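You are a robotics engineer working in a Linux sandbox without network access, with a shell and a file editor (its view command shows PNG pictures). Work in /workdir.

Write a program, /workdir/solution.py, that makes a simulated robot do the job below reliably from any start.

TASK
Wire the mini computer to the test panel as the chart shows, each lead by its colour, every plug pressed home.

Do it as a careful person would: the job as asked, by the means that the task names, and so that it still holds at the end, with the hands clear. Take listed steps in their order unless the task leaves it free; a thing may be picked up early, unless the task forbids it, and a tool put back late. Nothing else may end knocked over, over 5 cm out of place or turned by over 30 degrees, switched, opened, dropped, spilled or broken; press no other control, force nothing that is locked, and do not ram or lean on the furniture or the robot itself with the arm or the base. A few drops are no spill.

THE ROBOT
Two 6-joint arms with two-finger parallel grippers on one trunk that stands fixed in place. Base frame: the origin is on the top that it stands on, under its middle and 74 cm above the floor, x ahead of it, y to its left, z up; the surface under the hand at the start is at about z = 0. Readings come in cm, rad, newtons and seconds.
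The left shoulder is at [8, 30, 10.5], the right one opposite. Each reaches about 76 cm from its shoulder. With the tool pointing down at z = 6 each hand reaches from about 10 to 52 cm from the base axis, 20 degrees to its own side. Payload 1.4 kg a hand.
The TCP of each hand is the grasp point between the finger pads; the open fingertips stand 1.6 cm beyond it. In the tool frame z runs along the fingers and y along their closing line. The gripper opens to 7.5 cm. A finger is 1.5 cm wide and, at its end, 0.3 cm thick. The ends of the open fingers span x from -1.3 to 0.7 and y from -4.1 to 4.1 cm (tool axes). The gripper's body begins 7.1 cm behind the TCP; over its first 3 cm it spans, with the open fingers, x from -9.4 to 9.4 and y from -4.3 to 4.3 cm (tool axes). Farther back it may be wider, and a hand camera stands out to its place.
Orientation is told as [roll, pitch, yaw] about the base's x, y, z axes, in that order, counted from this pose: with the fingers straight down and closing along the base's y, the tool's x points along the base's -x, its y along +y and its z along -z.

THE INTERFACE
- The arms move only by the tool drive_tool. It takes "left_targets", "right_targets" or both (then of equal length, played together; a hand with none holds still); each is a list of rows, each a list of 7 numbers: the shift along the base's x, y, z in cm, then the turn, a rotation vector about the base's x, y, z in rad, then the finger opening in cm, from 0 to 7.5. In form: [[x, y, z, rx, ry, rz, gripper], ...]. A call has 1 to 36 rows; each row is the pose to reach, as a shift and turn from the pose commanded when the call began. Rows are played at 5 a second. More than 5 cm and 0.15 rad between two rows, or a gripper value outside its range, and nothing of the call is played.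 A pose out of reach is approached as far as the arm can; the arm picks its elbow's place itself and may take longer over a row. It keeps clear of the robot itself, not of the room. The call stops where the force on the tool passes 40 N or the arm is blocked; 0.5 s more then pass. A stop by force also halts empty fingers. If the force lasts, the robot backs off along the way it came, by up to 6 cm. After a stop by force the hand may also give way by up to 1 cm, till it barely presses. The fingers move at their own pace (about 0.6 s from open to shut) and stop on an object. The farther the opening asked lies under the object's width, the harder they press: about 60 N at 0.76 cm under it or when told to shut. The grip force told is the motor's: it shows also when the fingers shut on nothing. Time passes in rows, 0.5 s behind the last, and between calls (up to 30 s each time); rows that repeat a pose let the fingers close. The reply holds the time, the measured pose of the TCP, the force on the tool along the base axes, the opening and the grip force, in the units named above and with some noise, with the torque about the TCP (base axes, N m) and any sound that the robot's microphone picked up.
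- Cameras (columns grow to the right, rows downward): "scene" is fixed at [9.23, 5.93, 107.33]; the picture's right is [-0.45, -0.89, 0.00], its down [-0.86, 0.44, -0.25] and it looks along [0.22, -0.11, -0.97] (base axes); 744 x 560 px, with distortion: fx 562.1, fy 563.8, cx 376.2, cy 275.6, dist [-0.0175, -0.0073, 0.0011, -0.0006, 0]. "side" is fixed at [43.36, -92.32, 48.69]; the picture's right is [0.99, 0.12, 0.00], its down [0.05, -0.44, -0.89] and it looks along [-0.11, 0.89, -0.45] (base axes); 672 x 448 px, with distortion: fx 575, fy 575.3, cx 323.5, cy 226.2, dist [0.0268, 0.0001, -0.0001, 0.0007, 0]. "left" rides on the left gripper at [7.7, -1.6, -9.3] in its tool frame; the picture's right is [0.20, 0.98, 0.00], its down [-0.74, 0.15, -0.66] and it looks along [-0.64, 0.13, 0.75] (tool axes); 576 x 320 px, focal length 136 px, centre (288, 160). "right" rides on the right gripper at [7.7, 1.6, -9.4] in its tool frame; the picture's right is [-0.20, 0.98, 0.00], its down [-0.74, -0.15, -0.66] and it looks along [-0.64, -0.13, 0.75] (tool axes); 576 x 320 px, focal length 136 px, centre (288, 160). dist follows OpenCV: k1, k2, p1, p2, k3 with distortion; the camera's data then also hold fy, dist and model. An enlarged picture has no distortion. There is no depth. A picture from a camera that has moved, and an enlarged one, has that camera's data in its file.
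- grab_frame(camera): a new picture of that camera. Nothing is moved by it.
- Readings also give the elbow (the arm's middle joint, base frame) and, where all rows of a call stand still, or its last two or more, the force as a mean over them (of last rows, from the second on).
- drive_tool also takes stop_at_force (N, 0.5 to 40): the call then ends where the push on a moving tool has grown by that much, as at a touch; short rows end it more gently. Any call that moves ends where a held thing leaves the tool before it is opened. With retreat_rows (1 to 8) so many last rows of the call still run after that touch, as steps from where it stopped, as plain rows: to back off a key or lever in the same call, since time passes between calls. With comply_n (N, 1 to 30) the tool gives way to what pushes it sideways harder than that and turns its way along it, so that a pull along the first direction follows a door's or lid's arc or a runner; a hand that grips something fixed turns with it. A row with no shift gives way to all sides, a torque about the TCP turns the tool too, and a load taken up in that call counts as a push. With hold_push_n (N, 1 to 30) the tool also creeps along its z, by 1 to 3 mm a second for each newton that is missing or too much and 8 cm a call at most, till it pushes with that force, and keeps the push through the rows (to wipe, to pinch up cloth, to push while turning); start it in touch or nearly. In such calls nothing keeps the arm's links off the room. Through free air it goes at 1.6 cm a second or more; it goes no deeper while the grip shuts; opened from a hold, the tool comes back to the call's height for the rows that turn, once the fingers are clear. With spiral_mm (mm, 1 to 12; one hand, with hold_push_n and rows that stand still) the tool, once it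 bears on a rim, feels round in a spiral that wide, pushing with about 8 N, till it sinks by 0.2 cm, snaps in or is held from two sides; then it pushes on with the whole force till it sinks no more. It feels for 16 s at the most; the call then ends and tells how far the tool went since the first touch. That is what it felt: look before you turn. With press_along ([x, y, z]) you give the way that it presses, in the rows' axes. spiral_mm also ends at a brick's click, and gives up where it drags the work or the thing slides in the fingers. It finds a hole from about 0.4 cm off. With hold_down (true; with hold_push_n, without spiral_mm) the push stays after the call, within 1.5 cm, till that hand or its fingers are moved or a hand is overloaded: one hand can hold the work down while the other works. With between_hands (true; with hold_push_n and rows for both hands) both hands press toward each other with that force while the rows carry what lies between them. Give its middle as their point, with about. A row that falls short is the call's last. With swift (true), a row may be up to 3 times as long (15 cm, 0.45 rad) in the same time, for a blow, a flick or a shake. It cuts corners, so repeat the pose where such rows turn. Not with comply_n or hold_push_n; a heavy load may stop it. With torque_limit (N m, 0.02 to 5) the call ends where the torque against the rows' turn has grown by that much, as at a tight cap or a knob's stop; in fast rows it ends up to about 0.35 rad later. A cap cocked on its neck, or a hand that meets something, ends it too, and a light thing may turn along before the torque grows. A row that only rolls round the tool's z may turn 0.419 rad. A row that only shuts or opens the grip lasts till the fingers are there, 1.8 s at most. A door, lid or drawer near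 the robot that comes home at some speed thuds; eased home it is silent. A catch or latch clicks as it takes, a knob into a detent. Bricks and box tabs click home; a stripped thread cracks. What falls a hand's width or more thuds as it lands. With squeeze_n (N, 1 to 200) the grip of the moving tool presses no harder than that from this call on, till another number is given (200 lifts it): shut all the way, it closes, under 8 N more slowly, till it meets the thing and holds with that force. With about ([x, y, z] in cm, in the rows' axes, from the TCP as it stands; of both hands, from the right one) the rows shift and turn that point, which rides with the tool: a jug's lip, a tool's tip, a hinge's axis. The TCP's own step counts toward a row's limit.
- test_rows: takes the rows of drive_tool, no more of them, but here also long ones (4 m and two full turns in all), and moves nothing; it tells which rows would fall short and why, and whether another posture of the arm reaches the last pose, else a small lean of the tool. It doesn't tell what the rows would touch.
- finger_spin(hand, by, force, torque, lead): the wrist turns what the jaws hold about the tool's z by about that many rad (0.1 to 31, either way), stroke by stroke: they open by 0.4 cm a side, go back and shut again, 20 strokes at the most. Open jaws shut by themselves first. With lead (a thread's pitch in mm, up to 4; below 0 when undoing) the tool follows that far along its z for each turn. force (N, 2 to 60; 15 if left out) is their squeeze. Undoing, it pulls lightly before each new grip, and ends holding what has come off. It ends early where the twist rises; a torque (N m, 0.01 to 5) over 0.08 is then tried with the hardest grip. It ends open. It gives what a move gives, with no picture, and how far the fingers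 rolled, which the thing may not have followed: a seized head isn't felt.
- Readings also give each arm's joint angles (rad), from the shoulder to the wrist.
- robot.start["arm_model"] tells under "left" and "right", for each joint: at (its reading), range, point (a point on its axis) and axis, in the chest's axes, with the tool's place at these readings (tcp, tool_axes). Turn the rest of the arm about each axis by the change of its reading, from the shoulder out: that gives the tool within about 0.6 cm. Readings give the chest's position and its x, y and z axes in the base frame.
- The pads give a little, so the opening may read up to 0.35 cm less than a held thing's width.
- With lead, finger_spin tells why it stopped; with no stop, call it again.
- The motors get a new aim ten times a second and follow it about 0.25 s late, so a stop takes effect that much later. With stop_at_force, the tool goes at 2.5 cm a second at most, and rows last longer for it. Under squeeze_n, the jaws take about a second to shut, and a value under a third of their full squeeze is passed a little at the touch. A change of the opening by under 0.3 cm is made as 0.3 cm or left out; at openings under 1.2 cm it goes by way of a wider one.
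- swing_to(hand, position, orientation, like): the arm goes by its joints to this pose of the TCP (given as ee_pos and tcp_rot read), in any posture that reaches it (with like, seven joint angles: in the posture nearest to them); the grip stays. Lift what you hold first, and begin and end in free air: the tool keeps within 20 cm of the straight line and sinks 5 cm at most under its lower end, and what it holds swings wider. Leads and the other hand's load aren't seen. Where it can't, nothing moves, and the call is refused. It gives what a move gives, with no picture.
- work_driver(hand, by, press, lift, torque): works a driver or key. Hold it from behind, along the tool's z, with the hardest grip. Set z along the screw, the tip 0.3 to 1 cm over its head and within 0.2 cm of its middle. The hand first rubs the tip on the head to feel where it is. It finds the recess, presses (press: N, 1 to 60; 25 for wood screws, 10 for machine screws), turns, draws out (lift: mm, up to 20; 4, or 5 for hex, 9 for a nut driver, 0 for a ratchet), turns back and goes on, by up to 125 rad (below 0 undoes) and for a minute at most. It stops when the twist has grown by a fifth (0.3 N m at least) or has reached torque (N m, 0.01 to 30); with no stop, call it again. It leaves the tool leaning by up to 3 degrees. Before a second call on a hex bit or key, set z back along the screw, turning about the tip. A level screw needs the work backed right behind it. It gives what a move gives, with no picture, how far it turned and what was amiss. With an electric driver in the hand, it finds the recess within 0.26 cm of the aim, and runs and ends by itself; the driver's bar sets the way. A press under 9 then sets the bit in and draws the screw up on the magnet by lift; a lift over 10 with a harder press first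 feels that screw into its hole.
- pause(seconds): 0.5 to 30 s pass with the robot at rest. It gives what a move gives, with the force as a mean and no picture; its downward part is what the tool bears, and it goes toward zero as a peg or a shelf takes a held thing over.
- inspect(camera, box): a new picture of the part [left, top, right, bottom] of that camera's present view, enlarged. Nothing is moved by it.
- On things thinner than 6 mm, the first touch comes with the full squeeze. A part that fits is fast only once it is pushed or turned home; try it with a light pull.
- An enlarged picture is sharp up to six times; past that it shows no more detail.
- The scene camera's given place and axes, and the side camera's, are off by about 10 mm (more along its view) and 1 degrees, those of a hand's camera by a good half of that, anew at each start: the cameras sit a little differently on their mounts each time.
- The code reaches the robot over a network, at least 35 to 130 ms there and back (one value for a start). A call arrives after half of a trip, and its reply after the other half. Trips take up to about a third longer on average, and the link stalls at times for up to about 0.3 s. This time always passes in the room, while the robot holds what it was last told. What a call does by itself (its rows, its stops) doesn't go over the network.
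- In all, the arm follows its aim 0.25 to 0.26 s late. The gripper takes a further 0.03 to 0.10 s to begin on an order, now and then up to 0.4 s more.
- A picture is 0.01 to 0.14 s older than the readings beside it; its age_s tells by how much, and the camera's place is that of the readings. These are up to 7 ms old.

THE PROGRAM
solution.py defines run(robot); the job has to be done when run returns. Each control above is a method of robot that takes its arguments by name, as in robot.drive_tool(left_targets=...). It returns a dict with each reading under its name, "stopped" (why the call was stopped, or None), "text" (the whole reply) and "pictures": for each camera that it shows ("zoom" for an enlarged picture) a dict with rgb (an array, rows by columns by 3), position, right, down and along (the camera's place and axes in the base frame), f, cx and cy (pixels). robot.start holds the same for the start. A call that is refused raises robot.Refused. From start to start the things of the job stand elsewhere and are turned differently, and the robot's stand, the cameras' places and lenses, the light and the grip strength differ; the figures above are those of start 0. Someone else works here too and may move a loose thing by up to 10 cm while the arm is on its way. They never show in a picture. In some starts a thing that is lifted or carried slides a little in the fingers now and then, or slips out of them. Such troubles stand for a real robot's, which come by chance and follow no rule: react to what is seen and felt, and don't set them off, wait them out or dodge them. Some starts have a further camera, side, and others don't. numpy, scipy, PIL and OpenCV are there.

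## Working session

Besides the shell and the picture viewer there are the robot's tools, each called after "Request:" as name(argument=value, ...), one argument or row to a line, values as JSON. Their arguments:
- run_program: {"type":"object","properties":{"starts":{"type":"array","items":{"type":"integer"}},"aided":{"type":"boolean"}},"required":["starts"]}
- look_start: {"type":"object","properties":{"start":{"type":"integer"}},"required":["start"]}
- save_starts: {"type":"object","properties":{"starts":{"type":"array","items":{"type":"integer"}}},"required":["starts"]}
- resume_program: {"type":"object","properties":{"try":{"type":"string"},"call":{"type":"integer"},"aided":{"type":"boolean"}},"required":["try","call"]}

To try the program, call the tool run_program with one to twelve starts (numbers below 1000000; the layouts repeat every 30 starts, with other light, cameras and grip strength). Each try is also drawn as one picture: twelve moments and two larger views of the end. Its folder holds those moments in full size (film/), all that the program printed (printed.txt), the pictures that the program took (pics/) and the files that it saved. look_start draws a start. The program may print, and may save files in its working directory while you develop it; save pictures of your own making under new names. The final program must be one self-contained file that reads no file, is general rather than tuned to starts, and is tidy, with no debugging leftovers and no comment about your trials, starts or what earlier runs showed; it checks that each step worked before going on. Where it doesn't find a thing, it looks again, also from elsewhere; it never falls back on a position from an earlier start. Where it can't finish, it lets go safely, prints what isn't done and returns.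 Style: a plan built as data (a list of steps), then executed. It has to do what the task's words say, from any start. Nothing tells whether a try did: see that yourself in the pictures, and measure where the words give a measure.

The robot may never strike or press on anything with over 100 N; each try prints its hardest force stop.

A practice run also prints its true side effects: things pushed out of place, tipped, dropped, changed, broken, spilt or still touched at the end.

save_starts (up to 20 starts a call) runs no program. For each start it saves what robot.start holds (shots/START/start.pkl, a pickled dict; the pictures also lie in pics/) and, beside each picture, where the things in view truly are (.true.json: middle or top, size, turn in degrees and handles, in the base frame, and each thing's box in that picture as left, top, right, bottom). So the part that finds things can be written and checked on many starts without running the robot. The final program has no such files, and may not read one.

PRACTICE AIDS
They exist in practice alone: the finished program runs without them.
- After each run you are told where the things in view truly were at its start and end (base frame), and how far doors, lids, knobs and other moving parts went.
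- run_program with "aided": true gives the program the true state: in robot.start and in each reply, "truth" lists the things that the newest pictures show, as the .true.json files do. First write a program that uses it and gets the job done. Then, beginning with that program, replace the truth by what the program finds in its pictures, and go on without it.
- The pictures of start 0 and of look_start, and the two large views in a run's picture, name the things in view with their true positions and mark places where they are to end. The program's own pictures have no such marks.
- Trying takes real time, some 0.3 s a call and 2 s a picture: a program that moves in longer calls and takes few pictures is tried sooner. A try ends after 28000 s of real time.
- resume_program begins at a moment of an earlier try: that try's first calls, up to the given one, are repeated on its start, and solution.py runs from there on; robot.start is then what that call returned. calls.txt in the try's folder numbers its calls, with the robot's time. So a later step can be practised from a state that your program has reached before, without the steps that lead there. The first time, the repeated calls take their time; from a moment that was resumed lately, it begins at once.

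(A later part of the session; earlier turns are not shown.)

View /workdir/runs/024_start46/film.png

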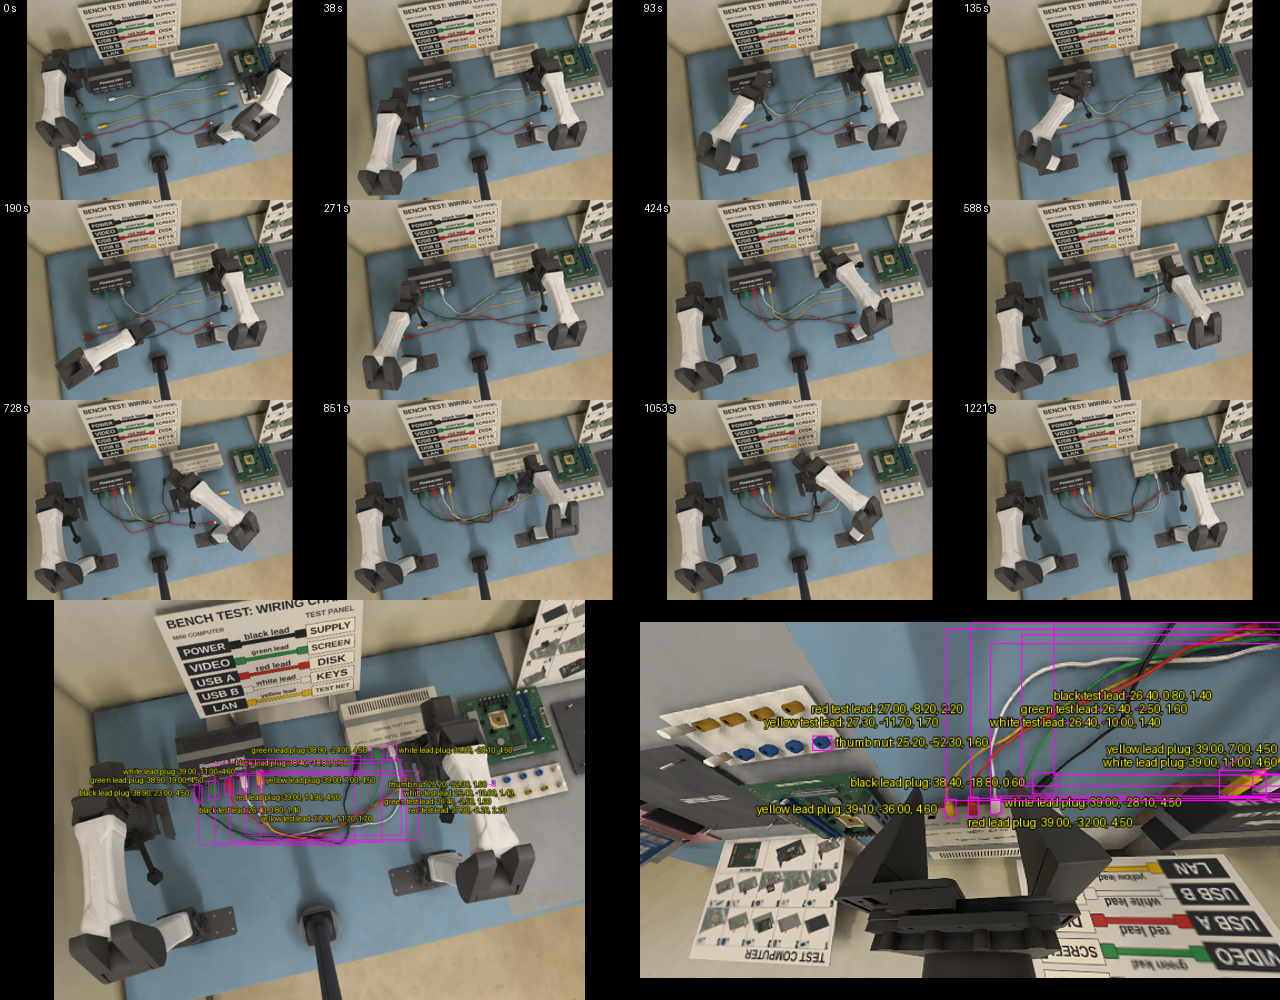

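```bash
cd /workdir; ls; wc -l src/*.py; cat src/a_geometry.py src/b_view.py
```

```text
__pycache__
an1.py
build.py
core.py
dbundle.py
dev.py
devlog.py
dmodel.py
face_left.pkl
face_right.pkl
final.py
fing.pkl
fmodel.py
lay.py
ld.py
lg.sh
lk.py
lying.pkl
mont.py
nt.sh
pics
pmodel.py
pmodel2.py
reach.py
runs
seg.sh
shots
sm.py
sm.sh
solution.py
src
src_v1
src_v2
src_v3
src_v4
start0
t1.py
t10.py
t11.py
t12.py
t13.py
t14.py
t15.py
t16.py
t17.py
t18.py
t2.py
t3.py
t4.py
t5.py
t6.py
t7.py
t8.py
t9.py
v
vis.py
   94 src/a_geometry.py
  184 src/b_view.py
  187 src/c_plug.py
  190 src/d_face.py
  179 src/e_arm.py
  481 src/f_hand.py
  123 src/g_job.py
 1438 total
"""Wires the mini computer to the test panel, guided by the two hand cameras.

Lengths are in cm and angles in rad; a pose is a 4 x 4 matrix. The arms' readings are too rough for a
socket, so a plug, its socket and the fingers are always measured against each other in one camera.
"""
import collections
import contextlib
import itertools

import cv2
import numpy as np
from scipy.spatial.transform import Rotation


# ---------------------------------------------------------------- geometry

def turn(vector):
    return Rotation.from_rotvec(vector).as_matrix()


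def frame(place=(0, 0, 0), axes=None):
    pose = np.eye(4)
    pose[:3, 3] = place
    if axes is not None:
        pose[:3, :3] = axes
    return pose


def inverse(pose):
    return frame(-pose[:3, :3].T @ pose[:3, 3], pose[:3, :3].T)


def apply(pose, points):
    return np.asarray(points) @ pose[:3, :3].T + pose[:3, 3]


def twist(six):
    return frame(six[:3], turn(six[3:6]))


def untwist(pose):
    return np.r_[pose[:3, 3], Rotation.from_matrix(pose[:3, :3]).as_rotvec()]


def difference(goal, pose):
    """Shift and turn, in the outer axes, that take pose to goal."""
    return np.r_[goal[:3, 3] - pose[:3, 3], Rotation.from_matrix(goal[:3, :3] @ pose[:3, :3].T).as_rotvec()]


def unit(vectors):
    return vectors / np.maximum(np.linalg.norm(vectors, axis=-1, keepdims=True), 1e-9)


def squared_up(columns):
    u, _, v = np.linalg.svd(np.array(columns, float).T)
    return u @ v


def level(place, yaw):
    return frame(place, turn([0, 0, yaw]))


def heading(pose):
    return np.arctan2(pose[1, 0], pose[0, 0])


def tool_axes(roll, pitch, yaw):
    return Rotation.from_euler('xyz', [roll, pitch, yaw]).as_matrix() @ np.diag([-1., 1, -1])


def tool_angles(axes):
    return Rotation.from_matrix(axes @ np.diag([-1., 1, -1])).as_euler('xyz')


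def camera_pose(picture):
    return frame(picture['position'], squared_up([picture['right'], picture['down'], picture['along']]))


def solve(residual, prior, rounds=6):
    """Robust least squares round zero; prior holds each unknown's expected size."""
    prior = np.asarray(prior, float)
    x = np.zeros(len(prior))
    for i in range(rounds):
        r = residual(x)
        slope = np.stack([(residual(x + step) - r) / 1e-4 for step in np.eye(len(x)) * 1e-4], 1)
        weight = 1 / (1 + (r / (6 if i < 2 else 2)) ** 2)
        normal = slope.T @ (slope * weight[:, None]) + np.diag(prior ** -2)
        x = x - np.linalg.solve(normal, slope.T @ (weight * r) + x / prior ** 2)
    return x, residual(x), np.linalg.inv(normal)


def peak(before, top, after):
    """Where a parabola through three neighbours has its top, from the middle one."""
    return np.clip(.5 * (before - after) / (before - 2 * top + after - 1e-9), -1, 1)


# ---------------------------------------------------------------- pictures and silhouettes

class View:
    """A picture, its camera's pose and the pixels that the fingers hide."""

    def __init__(self, rgb, focal, centre, pose, mat=None):
        self.rgb = np.asarray(rgb, np.float32)
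        self.focal, self.centre, self.pose, self.mat = focal, np.asarray(centre, float), pose, mat
        self.height, self.width = self.rgb.shape[:2]
        self.hidden = np.zeros((self.height, self.width), np.float32)
        self.matrix = np.array([[focal, 0, centre[0]], [0, focal, centre[1]], [0, 0, 1]])

    def project(self, points):
        return self.focal * points[..., :2] / np.maximum(points[..., 2:], .1) + self.centre

    def clear(self, pixels):
        within = ((pixels > 3) & (pixels < [self.width - 4, self.height - 4])).all(1)
        return within & (sample(self.hidden, pixels[None])[0] < .5)

    def read(self, image, points):
        """The values that an image like this view has at these points of the base frame."""
        pixels = self.project(apply(inverse(self.pose), points))
        return sample(image, pixels.reshape(-1, pixels.shape[-2], 2)).reshape(pixels.shape[:-1])

    def shades(self):
        """The logarithms of red, green and blue against the mat's, with the light's tint here taken out."""
        red, green, blue = np.log((cv2.GaussianBlur(self.rgb, (0, 0), .8) + 3) / self.mat).astype(np.float32).transpose(2, 0, 1)
        tints = (red - blue)[::3, ::3][self.hidden[::3, ::3] < .5]
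        tint = np.clip(np.percentile(np.r_[tints, 0], 30), -.1, .15) / 2
        return red - tint, green, blue + tint

    def bare(self):
        """Which pixels show the mat."""
        red, green, blue = self.shades()
        return np.float32((red - blue < .25) & (green - (red + blue) / 2 < .25) & (blue > -.8))

    def warp(self, homography, size):
        flags = cv2.INTER_LINEAR | cv2.WARP_INVERSE_MAP
        return (cv2.warpPerspective(self.rgb, homography, size, flags=flags, borderMode=cv2.BORDER_REPLICATE),
                cv2.warpPerspective(self.hidden, homography, size, flags=flags, borderValue=1))

    def overhead(self, low, high, z, cell):
        """The same sight as a camera at this place would have that looks straight down on x, y = low..high."""
        place = self.pose[:3, 3]
        axes = np.diag([1., -1, -1])
        size = np.ceil((np.array(high) - low) / cell).astype(int)
        top = View(np.zeros((size[1], size[0], 3)), (place[2] - z) / cell,
                   [(place[0] - low[0]) / cell, (high[1] - place[1]) / cell], frame(place, axes), self.mat)
        homography = self.matrix @ self.pose[:3, :3].T @ axes @ np.linalg.inv(top.matrix)
        top.rgb, top.hidden = self.warp(homography, tuple(size))
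        columns, rows = np.meshgrid(np.arange(size[0]), np.arange(size[1]))
        top.hidden[homography[2, 0] * columns + homography[2, 1] * rows + homography[2, 2] <= 0] = 1
        return top

    def hide(self, parts, margin):
        mask = np.zeros((self.height, self.width), np.uint8)
        for points in parts:
            cv2.fillConvexPoly(mask, np.round(hull(self, points)[1]).astype(np.int32), 1)
        self.hidden = np.maximum(self.hidden, cv2.dilate(mask, np.ones((2 * margin + 1,) * 2, np.uint8)))


def sample(image, pixels):
    pixels = np.asarray(pixels, np.float32)
    return cv2.remap(image, pixels[..., 0], pixels[..., 1], cv2.INTER_LINEAR, borderMode=cv2.BORDER_REPLICATE)


def hull(view, points):
    pixels = view.project(points)
    corners = cv2.convexHull(pixels.astype(np.float32), returnPoints=False, clockwise=False)[:, 0]
    return corners, pixels[corners]


def inside(polygon, pixels, margin):
    along = unit(np.roll(polygon, -1, 0) - polygon)
    offset = pixels[:, None] - polygon[None]
    return (offset[..., 0] * along[:, 1] - offset[..., 1] * along[:, 0]).max(1) < margin


def outline(view, parts, pose, step, covers=None):
    """Visible points along the silhouette of convex parts: part, point on it, pixel, outward normal."""
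    hulls = [hull(view, apply(pose, points)) for points in parts]
    found = []
    for i, (corners, polygon) in enumerate(hulls):
        edges = np.roll(polygon, -1, 0) - polygon
        lengths = np.linalg.norm(edges, axis=1)
        run = np.r_[0, np.cumsum(lengths)]
        stations = np.arange(min(step, run[-1]) / 2, min(run[-1], 6000), step)
        edge = np.searchsorted(run, stations, side='right') - 1
        share = (stations - run[edge]) / lengths[edge]
        pixels = polygon[edge] + edges[edge] * share[:, None]
        normals = unit(edges[edge]) @ np.array([[0, -1], [1, 0]])
        first, second = corners[edge], np.roll(corners, -1)[edge]
        depth = apply(pose, parts[i])[:, 2]
        share = (share * depth[first] / (share * depth[first] + (1 - share) * depth[second]))[:, None]
        points = parts[i][first] * (1 - share) + parts[i][second] * share
        seen = view.clear(pixels)
        for j, (_, other) in enumerate(hulls):
            if j != i and (covers is None or j in covers[i]):
                seen &= ~inside(other, pixels + normals * 2.1, .9)
        found.append((np.full(seen.sum(), i), points[seen], pixels[seen], normals[seen]))
    return [np.concatenate(column) for column in zip(*found)]


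def find_edges(view, like, pixels, normals, reach):
    """Moves each pixel along its normal to the edge where the likeness falls off; tells which found one."""
    if not len(pixels):
        return pixels, np.zeros(0, bool)
    steps = np.arange(-reach - 4, reach + 4.1, .5)
    beside = np.array([-1.5, 0, 1.5])[:, None] * (normals[:, ::-1] * [1, -1])[:, None, None]
    grid = (pixels[:, None, None] + steps[:, None, None] * normals[:, None, None] + beside).reshape(len(pixels), -1, 2)
    colour = sample(view.rgb, grid).reshape(len(pixels), -1, 3, 3).mean(2)
    colour /= 2 * np.sqrt(colour.mean((1, 2), keepdims=True) + 3)
    own = sample(like, grid).reshape(len(pixels), -1, 3).mean(2)
    slope = np.linalg.norm(colour[:, 10:-6] + colour[:, 9:-7] - colour[:, 6:-10] - colour[:, 7:-9], axis=2)
    fall = (own[:, :-16] + own[:, 2:-14] + own[:, 4:-12] - own[:, 16:] - own[:, 14:-2] - own[:, 12:-4]) / 3
    steps, i = steps[8:-8], np.arange(len(pixels))
    rough = (np.sqrt(slope) * np.clip(fall, 0, None) * np.exp(-.5 * (steps / reach) ** 2)).argmax(1)
    j = (slope * (np.abs(np.arange(len(steps)) - rough[:, None]) <= 3)).argmax(1)
    found = (j > 0) & (j < len(steps) - 1) & (fall[i, j] > .2) & (slope[i, j] > .5)
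    j = np.clip(j, 1, len(steps) - 2)
    offset = steps[j] + .5 * peak(slope[i, j - 1], slope[i, j], slope[i, j + 1])
    return pixels + normals * offset[:, None], found


def contrast(like, pixels, normals, span):
    if not len(pixels):
        return np.zeros(0)
    return (sample(like, (pixels - normals * span)[None]) - sample(like, (pixels + normals * span)[None]))[0]


# ---------------------------------------------------------------- the fingers

# Sections through a finger in tool axes: z, front x, back x, inner y, outer y.
FINGER = [(1.6, -.61, .6, -.01, .29), (-1.06, -2.94, .59, .07, .77), (-3.7, -5.29, .61, .26, 1.86),
          (-5.3, -8., .65, .25, 2.5)]
PALM = np.array([[x, y, z] for x in (-9.4, 1.) for y in (-6.5, 6.5) for z in (-5.2, -9.)])
HEEL = np.array([.6, 0, 1.6])


def finger_parts(gap):
    parts = []
    for side in (1, -1):
        sections = [np.array([[front, inner, z], [back, inner, z], [back, outer, z], [front, (inner + outer) / 2, z]])
                    for z, front, back, inner, outer in FINGER]
        sections = [(points + [0, gap / 2, 0]) * [1, side, 1] for points in sections]
        parts += [np.r_[lower, upper] for lower, upper in zip(sections, sections[1:])]
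    return parts


def mat_colour(view):
    pixels = cv2.GaussianBlur(view.rgb, (0, 0), .8)[::4, ::4].reshape(-1, 3) + 3
    blueness = (pixels[:, 2] - pixels[:, 0]) / pixels.sum(1)
    return np.median(pixels[blueness > np.percentile(blueness, 70)], 0)


def fit_fingers(shots, tool):
    """The tool's pose in its camera, from (view, finger gap) pairs over the mat, and the share of edges that agree."""
    likes = [np.clip(1.4 - 1.4 * cv2.GaussianBlur(view.rgb, (0, 0), .8)[..., 2] / view.mat[2], 0, 1)
             for view, _ in shots]

    def edges(pose, step):
        for (view, gap), like in zip(shots, likes):
            _, points, pixels, normals = outline(view, finger_parts(gap), pose, step)
            low = points[:, 2] > -3.6
            yield view, like, points[low], pixels[low], normals[low]

    rough = list(edges(tool, 12))
    offsets = [(x, y, z) for x in np.arange(-1.8, 1.9, .2) for y in np.arange(-1.8, 1.9, .2) for z in (-1.2, -.6, 0, .6, 1.2)]
    x = np.zeros(6)
    x[:3] = max(offsets, key=lambda offset: sum(
        contrast(like, view.project(apply(tool, points) + offset), normals, view.focal / 80).mean()
        for view, like, points, _, normals in rough))
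    for reach in (16, 10, 6, 4, 3, 2, 2):
        sights, total = [], 0
        for view, like, points, pixels, normals in edges(twist(x) @ tool, 6):
            seen, found = find_edges(view, like, pixels, normals, max(2, reach * view.focal / 800))
            sights.append((view, points[found], seen[found], normals[found]))
            total += len(found)
        x, misfit, _ = solve(lambda x: np.concatenate([
            ((view.project(apply(twist(x) @ tool, points)) - seen) * normals).sum(1)
            for view, points, seen, normals in sights]), [.6, .6, .6, .004, .004, .004])
    return twist(x) @ tool, (np.abs(misfit) < 1).sum() / max(total, 1)
```

```bash
cd /workdir; cat src/c_plug.py src/d_face.py
```

```text
# ---------------------------------------------------------------- the plugs

BODY_LENGTH, BOOT_LENGTH, CORD = 3.1, 1.1, .54
MIDDLE = np.array([-BODY_LENGTH / 2, 0, 0])


def disc(x, radius):
    angles = np.arange(32) * np.pi / 16
    return np.c_[np.full(32, x), radius * np.cos(angles), radius * np.sin(angles)]


class Plug:
    """A plug's shape. Its frame lies in the front of the body, x towards the tip and z up."""

    def __init__(self, colour, width, height, tip, round_tip=False):
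        self.colour, self.width, self.height, self.tip_length = colour, width, height, tip[0]
        self.glossy = colour == 'black'         # its sides mirror the mat, so its outline tells little of its distance
        self.pinch_back = 1.95 if self.glossy else 1.75     # it is pinched this far behind the front of its body
        signs = np.array([[i, j, k] for i in (-1, 1) for j in (-1, 1) for k in (-1, 1)], float)
        corner = unit(np.array([c for c in np.ndindex(5, 5, 5) if max(c) == 4 and sum(c) % 2 == 0], float))
        rounded = np.array([BODY_LENGTH, width, height]) / 2 + min(.25, .18 * width) * (corner - 1)
        body = (rounded * signs[:, None]).reshape(-1, 3)
        metal = np.r_[disc(0, tip[1] / 2), disc(tip[0], tip[1] / 2)] if round_tip else (signs + [1, 0, 0]) * tip / 2
        rear = -BODY_LENGTH - BOOT_LENGTH
        self.parts = [body - [BODY_LENGTH / 2, 0, 0], metal, np.r_[disc(-BODY_LENGTH, .42), disc(rear, CORD / 2)],
                      np.r_[disc(rear, CORD / 2), disc(rear - 1.5, CORD / 2)]]

    def likeness(self, view):
        """How much each pixel looks like this lead."""
        red, green, blue = view.shades()
        grey = np.clip(np.minimum.reduce([(red - blue - .06) / .26, (1 - red + blue) / .25,
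                                          (.25 - green + (red + blue) / 2) / .15]), 0, 1)
        if self.colour == 'white':
            pale = grey * np.clip((red + .75) / .3, 0, 1)
            wide = np.clip((cv2.blur(pale, (int(.45 * view.focal),) * 2) - .3) / .25, 0, 1)
            own = pale * np.maximum((red - .15 * wide) / .45, .75 * (1 - wide))
        else:
            own = {'black': np.minimum(grey, (-blue - .35) / .4),
                   'red': (red - green - .3) / .8,
                   'green': (green - (red + blue) / 2 - .1) / .5,
                   'yellow': np.minimum(((red + green) / 2 - blue - .6) / .8, (1 - red + green) / .3)}[self.colour]
        return np.clip(own, 0, 1)

    def outline(self, view, pose, step):
        behind = inverse(pose)[0, 3] < 0
        columns = outline(view, self.parts, pose, step, [[2, 3] if behind else [1, 2], [0], [0, 3], []])
        return [column[columns[0] < 3] for column in columns]

    def fit(self, view, guess, prior, reaches):
        """The plug's pose in the camera, from its edges, and the share of the body's outline that agrees."""
        red, _, blue = view.shades()
        own, off_mat = self.likeness(view), np.clip((red - blue) / .35, 0, 1)
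        if self.glossy:
            own = (own + np.clip((-blue - .3) / .7, 0, 1)) / 2
        middle = frame(MIDDLE)
        pose, share = guess, 0.
        for reach in reaches:
            part, points, pixels, normals = self.outline(view, pose, 3)
            seen, found = pixels.copy(), np.zeros(len(pixels), bool)
            for like, chosen in ((own, part != 1), (off_mat, part == 1)):
                seen[chosen], found[chosen] = find_edges(view, like, pixels[chosen], normals[chosen], reach)
            if found.sum() < 10:
                return guess, 0.

            def moved(x):
                return guess @ middle @ twist(x) @ inverse(middle)

            x, misfit, _ = solve(lambda x: ((view.project(apply(moved(x), points[found])) - seen[found])
                                            * normals[found]).sum(1) / .7, prior)
            pose = moved(x)
            share = ((np.abs(misfit) < 1.2) & (part[found] != 1)).sum() / max((part != 1).sum(), 1)
        return pose, share

    def note(self, view, pose, share):  #dev
        NOTE('plug %s %.2f' % (self.colour, share), view, self.outline(view, pose, 3)[2])  #dev

    def match(self, top, own, place, yaws, heights, reach=2.2):
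        """The best match in an overhead view, of a plug lying near this place: score and pose."""
        cell = (top.pose[2, 3] - self.height / 2) / top.focal
        half = int(6.5 / cell)
        spot = np.round(top.project(apply(inverse(top.pose), [*place, self.height / 2]))).astype(int)
        blank = View(np.zeros((2 * half + 1, 2 * half + 1, 3)), top.focal, top.centre - spot + half, top.pose)
        slack = int(reach / cell)
        size = (2 * (half + slack) + 1,) * 2
        signed = np.pad((2 * own - 1) * (top.hidden < .5), 1).astype(np.float32)
        window = cv2.getRectSubPix(signed, size, tuple(spot + 1.))
        best = (-1., None)
        for z in heights:
            scale = (top.pose[2, 3] - z) / (top.pose[2, 3] - self.height / 2)
            centre = top.pose[:3, 3] + scale * (np.array([*place, self.height / 2]) - top.pose[:3, 3])
            for yaw in yaws:
                pose = level(centre, yaw) @ frame(-MIDDLE)
                masks = np.zeros((4, *blank.hidden.shape), np.uint8)
                for mask, points in zip(masks, self.parts):
                    corners = hull(blank, apply(inverse(top.pose) @ pose, points))[1]
                    corners -= .5 * unit(corners - corners.mean(0))
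                    cv2.fillConvexPoly(mask, np.round(corners * 8).astype(np.int32), 1, shift=3)
                solid = masks[0] | masks[2]
                away = cv2.distanceTransform(1 - solid, cv2.DIST_L2, 3) * cell
                free = cv2.distanceTransform(1 - (masks[1] | masks[3]), cv2.DIST_L2, 3) * cell
                rim = (away > 0) & (away < .5) & (free > .15)
                tail = masks[3] > solid
                kernel = .45 * solid / solid.sum() + .05 * tail / max(tail.sum(), 1) - .5 * rim / rim.sum()
                _, score, _, at = cv2.minMaxLoc(cv2.matchTemplate(window, kernel.astype(np.float32), cv2.TM_CCORR))
                if score > best[0]:
                    shift = (np.array(at) - slack) * [1, -1] * cell * scale
                    best = score, frame([*shift, 0]) @ pose
        return best

    def search(self, view, top):
        """Plugs of this colour in a view and its overhead picture: how sure each is, and its pose."""
        cell = (top.pose[2, 3] - self.height / 2) / top.focal
        own = self.likeness(top) * (top.hidden < .5)
        blobs = cv2.GaussianBlur(own, (0, 0), .45 / cell) - cv2.GaussianBlur(own, (0, 0), 1.6 / cell)
        for _ in range(8):
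            _, strength, _, pixel = cv2.minMaxLoc(blobs)
            if strength < .2:
                return
            cv2.circle(blobs, pixel, int(3 / cell), 0, -1)
            place = top.pose[:2, 3] + (pixel - top.centre) * [cell, -cell]
            score, pose = self.match(top, own, place, np.arange(24) * np.pi / 12, [self.height / 2])
            if score > .45:
                score, pose = self.match(top, own, place, heading(pose) + np.array([-.12, 0, .12]), [self.height / 2])
                share = self.fit(view, inverse(view.pose) @ pose, [1, 1, 1, .03, .03, .1], (4, 3, 2))[1]
                yield score * min(1, share / .85), pose

    def refind(self, view, pose, reach):
        """The pose of the plug that lies within reach of this pose, from a close view, and how sure that is."""
        middle, yaws = apply(pose, MIDDLE), heading(pose) + np.arange(-3, 4) * .1
        place = (middle + (middle - view.pose[:3, 3]) * (middle[2] - self.height / 2) / (view.pose[2, 3] - middle[2]))[:2]
        top = view.overhead(place - 7 - reach, place + 7 + reach, self.height / 2, .08)
        free, flat = (self.height / 2 + np.arange(-.4, .9, .4), [1, .05, .05]), (middle[2:], [.005, .003, .003])
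        for heights, loose in [flat] if self.glossy else [free, flat]:
            score, pose = self.match(top, self.likeness(top), place, yaws, heights, reach)
            pose, share = self.fit(view, inverse(view.pose) @ pose, [1, 1, *loose, .1], (8, 6, 4, 3, 2, 2))
            if share > .76:         # a poorer fit is no guide to height and tilt
                break
        self.note(view, pose, share)  #dev
        return view.pose @ pose, score * min(1, share / .7)

    def trace(self, top, pose):
        """Spots on the mat under this plug's cord, a centimetre apart from the boot on, each heading for the plug."""
        own = cv2.GaussianBlur(np.where(top.hidden < .5, self.likeness(top), np.float32(.1)), (0, 0), 1.5)
        spot = level([*apply(pose, [-BODY_LENGTH - BOOT_LENGTH, 0, 0])[:2], 0], heading(pose))
        ahead, bends, spots, lost = np.arange(.5, 2.1, .25)[:, None] * [-1, 0, 0], np.arange(-6, 7) * .08, [], 0
        while len(spots) < 24 and lost < 4:
            options = [spot @ level([0, 0, 0], bend) for bend in bends]
            scores = top.read(own, np.array([apply(option, ahead + [0, 0, CORD / 2]) for option in options])).mean(1)
            spot = options[np.argmax(scores - .2 * bends ** 2)] @ frame([-1, 0, 0])
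            spots.append(spot)
            lost = lost + 1 if scores.max() < .15 else 0
        return spots[:len(spots) - lost]

    def lies_over(self, other, top, pose):
        """Whether this lead lies across the cord of the other plug, which has this pose in an overhead picture."""
        steps = [[x, 0, CORD / 2] for x in np.arange(0, 1, .2)]
        points = np.reshape([apply(spot, steps) for spot in [pose] + other.trace(top, pose)[:16]], (-1, 3))
        return (top.read(self.likeness(top) - other.likeness(top) - top.hidden, points) > .5).any()

    def refind_cord(self, view, spot, reach):
        """The spot under the cord that runs past this spot within reach, from a close view, and how sure that is."""
        own = np.where(view.hidden < .5, self.likeness(view), np.float32(.3))
        strip = np.array([[x, y, CORD / 2] for y in (-.15, 0, .15, -.5, .5) for x in np.linspace(-1.3, 1.3, 9)])
        options = [spot @ level([0, y, 0], yaw) for y in np.arange(-reach, reach, .04) for yaw in np.arange(-6, 7) * .07]
        points = np.array([apply(option, strip) for option in options])
        values, on_mat = view.read(own, points), view.read(view.bare(), points[:, 27:]).mean(1)
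        scores = (values[:, :27].mean(1) - .5 * values[:, 27:].mean(1)) * np.minimum(3 * on_mat, 1)
        best = options[scores.argmax()]
        NOTE('cord %.2f' % scores.max(), view, view.project(apply(inverse(view.pose) @ best, strip)))  #dev
        return best, scores.max()

    def room(self, top):
        """For each pixel of an overhead picture, how far it is to anything on the mat but this lead."""
        square = np.ones((3, 3), np.uint8)
        own = cv2.dilate(cv2.erode(self.likeness(top), square), square, iterations=3)
        busy = cv2.morphologyEx(np.uint8((top.bare() < .5) & (own < .4) & (top.hidden < .5)), cv2.MORPH_OPEN, square)
        return cv2.distanceTransform(1 - busy, cv2.DIST_L2, 3) * np.float32(top.pose[2, 3] / top.focal)


PLUGS = {plug.colour: plug for plug in (
    Plug('black', 1.15, 1.15, (.92, .55, .55), round_tip=True),
    Plug('green', 1.95, 1.1, (.9, 1.4, .45)),
    Plug('red', 1.6, 1., (1.1, 1.2, .45)),
    Plug('white', 1.6, 1., (1.1, 1.2, .45)),
    Plug('yellow', 1.45, 1.2, (1.2, 1.16, .8)))}


# ---------------------------------------------------------------- the two devices

# Left edge, right edge and advance of a capital, in 1/1409 of its height.
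PLAIN = dict(A=(4, 1362, 1366), C=(104, 1381, 1479), D=(168, 1381, 1479), E=(168, 1278, 1366), H=(168, 1312, 1479),
             I=(189, 380, 569), K=(168, 1343, 1366), L=(168, 1071, 1139), N=(168, 1312, 1479), O=(97, 1495, 1593),
             P=(168, 1258, 1366), R=(168, 1384, 1479), S=(93, 1272, 1366), T=(46, 1204, 1251), U=(158, 1321, 1479),
             Y=(45, 1321, 1366))
BOLD = dict(A=(51, 1425, 1479), B=(137, 1386, 1479), D=(137, 1393, 1479), E=(137, 1286, 1366), I=(137, 432, 569),
            L=(137, 1188, 1251), N=(137, 1341, 1479), O=(84, 1507, 1593), P=(137, 1296, 1366), R=(137, 1437, 1479),
            S=(59, 1286, 1366), U=(123, 1353, 1479), V=(14, 1352, 1366), W=(2, 1931, 1933))
KERNING = {'LY': -152, ' A': -76, 'T ': -37, 'P ': -37}
SOCKET_PITCH, FACE_TOP, CELL = 4., 3.3, .02


def typeset(word, bold):
    """Each letter of a centred word with its left and right edge, in letter heights."""
    x, letters = 0, []
    for i, letter in enumerate(word):
        left, right, advance = (BOLD if bold else PLAIN).get(letter, (0, 0, 569))
        if letter != ' ':
            letters.append((letter, np.array([x + left, x + right]) / 1409))
        x += advance + KERNING.get(word[i:i + 2], 0)
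    middle = (letters[0][1][0] + letters[-1][1][1]) / 2
    return [(letter, edges - middle) for letter, edges in letters]


def glyph(letter, bold):
    image = np.zeros((200, 200), np.uint8)
    cv2.putText(image, letter, (30, 150), cv2.FONT_HERSHEY_SIMPLEX, 4, 255, 19 if bold else 12)
    x, y, width, height = cv2.boundingRect(image)
    return cv2.GaussianBlur(np.pad(image[y:y + height, x:x + width] / np.float32(255), 8), (0, 0), 1)


class Face:
    """A device's front with its labelled sockets. Its frame lies amid the sockets, x inwards and z up."""

    def __init__(self, dark, side_of_bench, half_width, bottom, label_rise, sockets):
        self.side_of_bench = side_of_bench
        self.dark, self.half_width, self.bottom, self.sockets = dark, half_width, bottom, sockets
        self.sign = 1 if dark else -1
        self.places = {name: ((len(sockets) - 1) / 2 - i) * SOCKET_PITCH for i, name in enumerate(sockets)}
        self.corner = np.array([0, half_width + 1, FACE_TOP + .6])
        size = int((2 * half_width + 2) / CELL), int((FACE_TOP + bottom + 1.2) / CELL)
        self.ink, self.letters = np.zeros(size[::-1], np.float32), []
        for name, (tall, right, down, _, _) in sockets.items():
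            for letter, edges in typeset(name, dark):
                shape = glyph(letter, dark)
                x0, x1 = (self.corner[1] - self.places[name] + right + edges * tall) / CELL
                y0, y1 = (self.corner[2] - label_rise + down + np.array([-.5, .5]) * tall) / CELL
                sx, sy = (x1 - x0) / (shape.shape[1] - 16), (y1 - y0) / (shape.shape[0] - 16)
                self.ink += cv2.warpAffine(shape, np.array([[sx, 0, x0 - 7.5 * sx], [0, sy, y0 - 7.5 * sy]]), size)
                margin = .3 * tall / CELL
                self.letters.append((int(x0 - margin), int(y0 - .7 * margin), int(x1 + margin), int(y1 + .7 * margin)))

    def socket(self, name):
        return frame([0, self.places[name], 0])

    def point(self, column, row):
        return self.corner - np.array([0, column, row]) * CELL

    def flatten(self, view, pose, shrink, pad):
        """The face as seen squarely, and its hidden pixels."""
        cell = CELL * shrink
        homography = view.matrix @ np.c_[-pose[:3, 1:3] * cell, apply(pose, self.corner + [0, pad * cell, pad * cell])]
        return view.warp(homography, (self.ink.shape[1] // shrink + 2 * pad, self.ink.shape[0] // shrink + 2 * pad))

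    def search(self, view, guess):
        """A rough pose in the camera, from the whole row of labels and sockets, and its score."""
        shrink, pad = 5, 110

        def band(image):
            return cv2.GaussianBlur(image, (0, 0), 1) - cv2.GaussianBlur(image, (0, 0), 4)

        pattern = cv2.GaussianBlur(self.ink * self.sign, (0, 0), 3)
        for name, (*_, width, height) in self.sockets.items():
            x, y = (self.corner[1] - self.places[name]) / CELL, self.corner[2] / CELL
            across, up, down = (width / 2 - .1) / CELL, (height / 2 - .1) / CELL, height / 4 / CELL
            pattern[int(y - up):int(y + down), int(x - across):int(x + across)] = -.15 if self.dark else -1
        pattern = band(cv2.GaussianBlur(pattern, (0, 0), 3)[::shrink, ::shrink])[9:-16, 14:-14]
        sight = unit(guess[:3, :3].T @ guess[:3, 3]) * [1, 0, 1]

        def score(x):
            pose = guess @ twist(np.r_[sight * x[0], x[2], 0, x[1]])
            grey = np.log(self.flatten(view, pose, shrink, pad)[0].mean(2) + 40)
            scores = cv2.matchTemplate(np.clip(band(grey), -.3, .3), pattern, cv2.TM_CCOEFF_NORMED)
            _, value, _, (i, j) = cv2.minMaxLoc(scores)
            return value, pose @ frame(np.array([0, pad + 14 - i, pad + 9 - j]) * CELL * shrink)

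        best = max((np.array([far, yaw, roll]) for far in np.arange(-7, 7.1, 1.) for yaw in (-.2, -.1, 0, .1, .2)
                    for roll in (-.06, 0, .06)), key=lambda x: score(x)[0])
        for size in (1, 1, .5, .5, .25):
            for step in np.diag([.5, .05, .03]) * size:
                best = max((best, best - step, best + step), key=lambda x: score(x)[0])
        return score(best)

    def read_letters(self, view, pose, reach):
        """The middles of the letters that are found, on the face and in the picture."""
        pad = int(reach / CELL) + 1
        image, hidden = self.flatten(view, pose, 1, pad)
        grey = cv2.GaussianBlur(image.mean(2), (0, 0), 1.5) * self.sign
        ink = cv2.GaussianBlur(self.ink, (0, 0), 2.3)
        points, seen = [], []
        for x0, y0, x1, y1 in self.letters:
            if hidden[y0 + pad:y1 + pad, x0 + pad:x1 + pad].max() > .5:
                continue
            scores = cv2.matchTemplate(grey[y0:y1 + 2 * pad, x0:x1 + 2 * pad], ink[y0:y1, x0:x1], cv2.TM_CCOEFF_NORMED)
            _, value, _, (i, j) = cv2.minMaxLoc(scores)
            if value > .68 and min(i, j) > 0 and max(i, j) < 2 * pad:
                column, row = (x0 + x1) / 2, (y0 + y1) / 2
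                points.append(self.point(column, row))
                seen.append(self.point(column + i - pad + peak(*scores[j, i - 1:i + 2]),
                                       row + j - pad + peak(*scores[j - 1:j + 2, i])))
        return np.reshape(points, (-1, 3)), view.project(apply(pose, np.reshape(seen, (-1, 3))))

    def read_edges(self, view, pose, reach):
        """Points on the sockets' frames and the case's lower edge: on the face, in the picture, and their normals."""
        bright, unred = (0, .5, .5), (-1, 0, 0)
        rim, foot = (bright, unred) if self.dark else (unred, bright)
        marks = [((.1, y, -self.bottom), (0, 0, -1), foot) for y in np.arange(2 - self.half_width, self.half_width - 1.9, .6)]
        for name, (*_, width, height) in self.sockets.items():
            for along in (-.3, 0, .3):
                for side in (-1, 1):
                    marks.append(((0, self.places[name] + side * width / 2, along * height), (0, side, 0), rim))
                    if side > 0 or not self.dark:
                        marks.append(((0, self.places[name] + along * width, side * height / 2), (0, 0, side), rim))
        points, normals, tints = (np.array(column, float) for column in zip(*marks))
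        along, steps, i = np.cross(normals, [1, 0, 0]), np.arange(-reach - .04, reach + .041, .01), np.arange(len(points))
        grid = view.project(apply(pose, points[:, None, None] + steps[:, None, None] * normals[:, None, None]
                                  + np.linspace(-.1, .1, 7)[:, None] * along[:, None, None]))
        colour = sample(view.rgb, grid.reshape(len(points), -1, 2)).reshape(len(points), -1, 7, 3).mean(2)
        profile = (colour * tints[:, None]).sum(2)
        slope = profile[:, :-4] - profile[:, 4:]
        j = slope[:, 2:-2].argmax(1) + 2
        found = (j > 2) & (j < slope.shape[1] - 3) & (slope[i, j] > 3) & view.clear(grid[:, len(steps) // 2, 3])
        edge = points + (steps[j + 2] + .01 * peak(slope[i, j - 1], slope[i, j], slope[i, j + 1]))[:, None] * normals
        seen = view.project(apply(pose, edge))
        way = unit(view.project(apply(pose, edge + .1 * along)) - seen)
        return points[found], seen[found], (way[:, ::-1] * [1, -1])[found]

    def fit(self, view, guess):
        """The face's pose in the camera and the number of letters that agree with it."""
        pose, count = guess, 0
        for reach in (.35, .15, .1):
            letters, seen = self.read_letters(view, pose, reach)
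            if len(letters) < 4:
                return guess, 0
            points, edges, normals = (column[:0 if reach > .2 else None] for column in self.read_edges(view, pose, .8 * reach))
            scale = view.focal / np.mean(apply(pose, letters)[:, 2])

            def residual(x):
                moved = guess @ twist(x)
                return np.r_[(view.project(apply(moved, letters)) - seen).ravel() / .012,
                             ((view.project(apply(moved, points)) - edges) * normals).sum(1) / .02] / scale

            x, misfit, _ = solve(residual, [1.5, 1.5, 1.5, .1, .03, .1])
            pose = guess @ twist(x)
            count = (np.abs(misfit[:seen.size]).reshape(-1, 2).max(1) < 3.5).sum()
        NOTE('face %d/%d' % (count, len(letters)), view, np.r_[seen, edges, view.project(apply(pose, [[0, y, 0] for y in self.places.values()]))])  #dev
        return pose, count

    def refit(self, view, guess):
        """As fit, from a guess that may be out by a centimetre."""
        shrink, pad = 3, 25
        pattern = cv2.GaussianBlur(self.ink * self.sign, (0, 0), 3)[::shrink, ::shrink]
        pattern = pattern - cv2.GaussianBlur(pattern, (0, 0), 5)
        sight = unit(guess[:3, :3].T @ (guess[:3, 3] + guess[:3, 1] * inverse(guess)[1, 3]))
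        best = (-np.inf, guess)
        for far in np.arange(-1.5, 1.6, .5):
            pose = guess @ frame(sight * far)
            image, hidden = self.flatten(view, pose, shrink, pad)
            grey = cv2.GaussianBlur(np.log(image.mean(2) + 40), (0, 0), .8)
            shown = cv2.dilate(hidden, np.ones((9, 9), np.uint8)) < .5
            grey = np.clip(grey - cv2.GaussianBlur(grey, (0, 0), 5), -.3, .3) * shown
            _, value, _, (i, j) = cv2.minMaxLoc(cv2.matchTemplate(grey, pattern[:-1, :-1], cv2.TM_CCORR))
            if value > best[0]:
                best = value, pose @ frame(np.array([0, pad - i, pad - j]) * CELL * shrink)
        return self.fit(view, best[1])


# For each socket: its label's height, offset to the right and downwards, and its frame's width and height.
COMPUTER = Face(True, 16, 10.6, 2.16, 1.879, {
    'POWER': (.587, .004, -.003, 1.028, 1.), 'VIDEO': (.715, -.026, -.005, 1.887, .9),
    'USB A': (.723, .006, .001, 1.689, .9), 'USB B': (.71, -.002, -.001, 1.689, .9),
    'LAN': (.906, -.011, .009, 1.647, 1.26)})
PANEL = Face(False, -29, 12.6, 2.13, 1.92, {
    'SUPPLY': (.572, -.015, .015, .99, 1.), 'SCREEN': (.531, -.028, .005, 1.856, .905),
    'KEYS': (.838, .024, -.003, 1.66, .91), 'DISK': (.882, .002, -.008, 1.66, .91),
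    'TEST NET': (.461, -.008, -.003, 1.61, 1.26), 'SHOP NET': (.433, -.012, -.005, 1.61, 1.26)})
```

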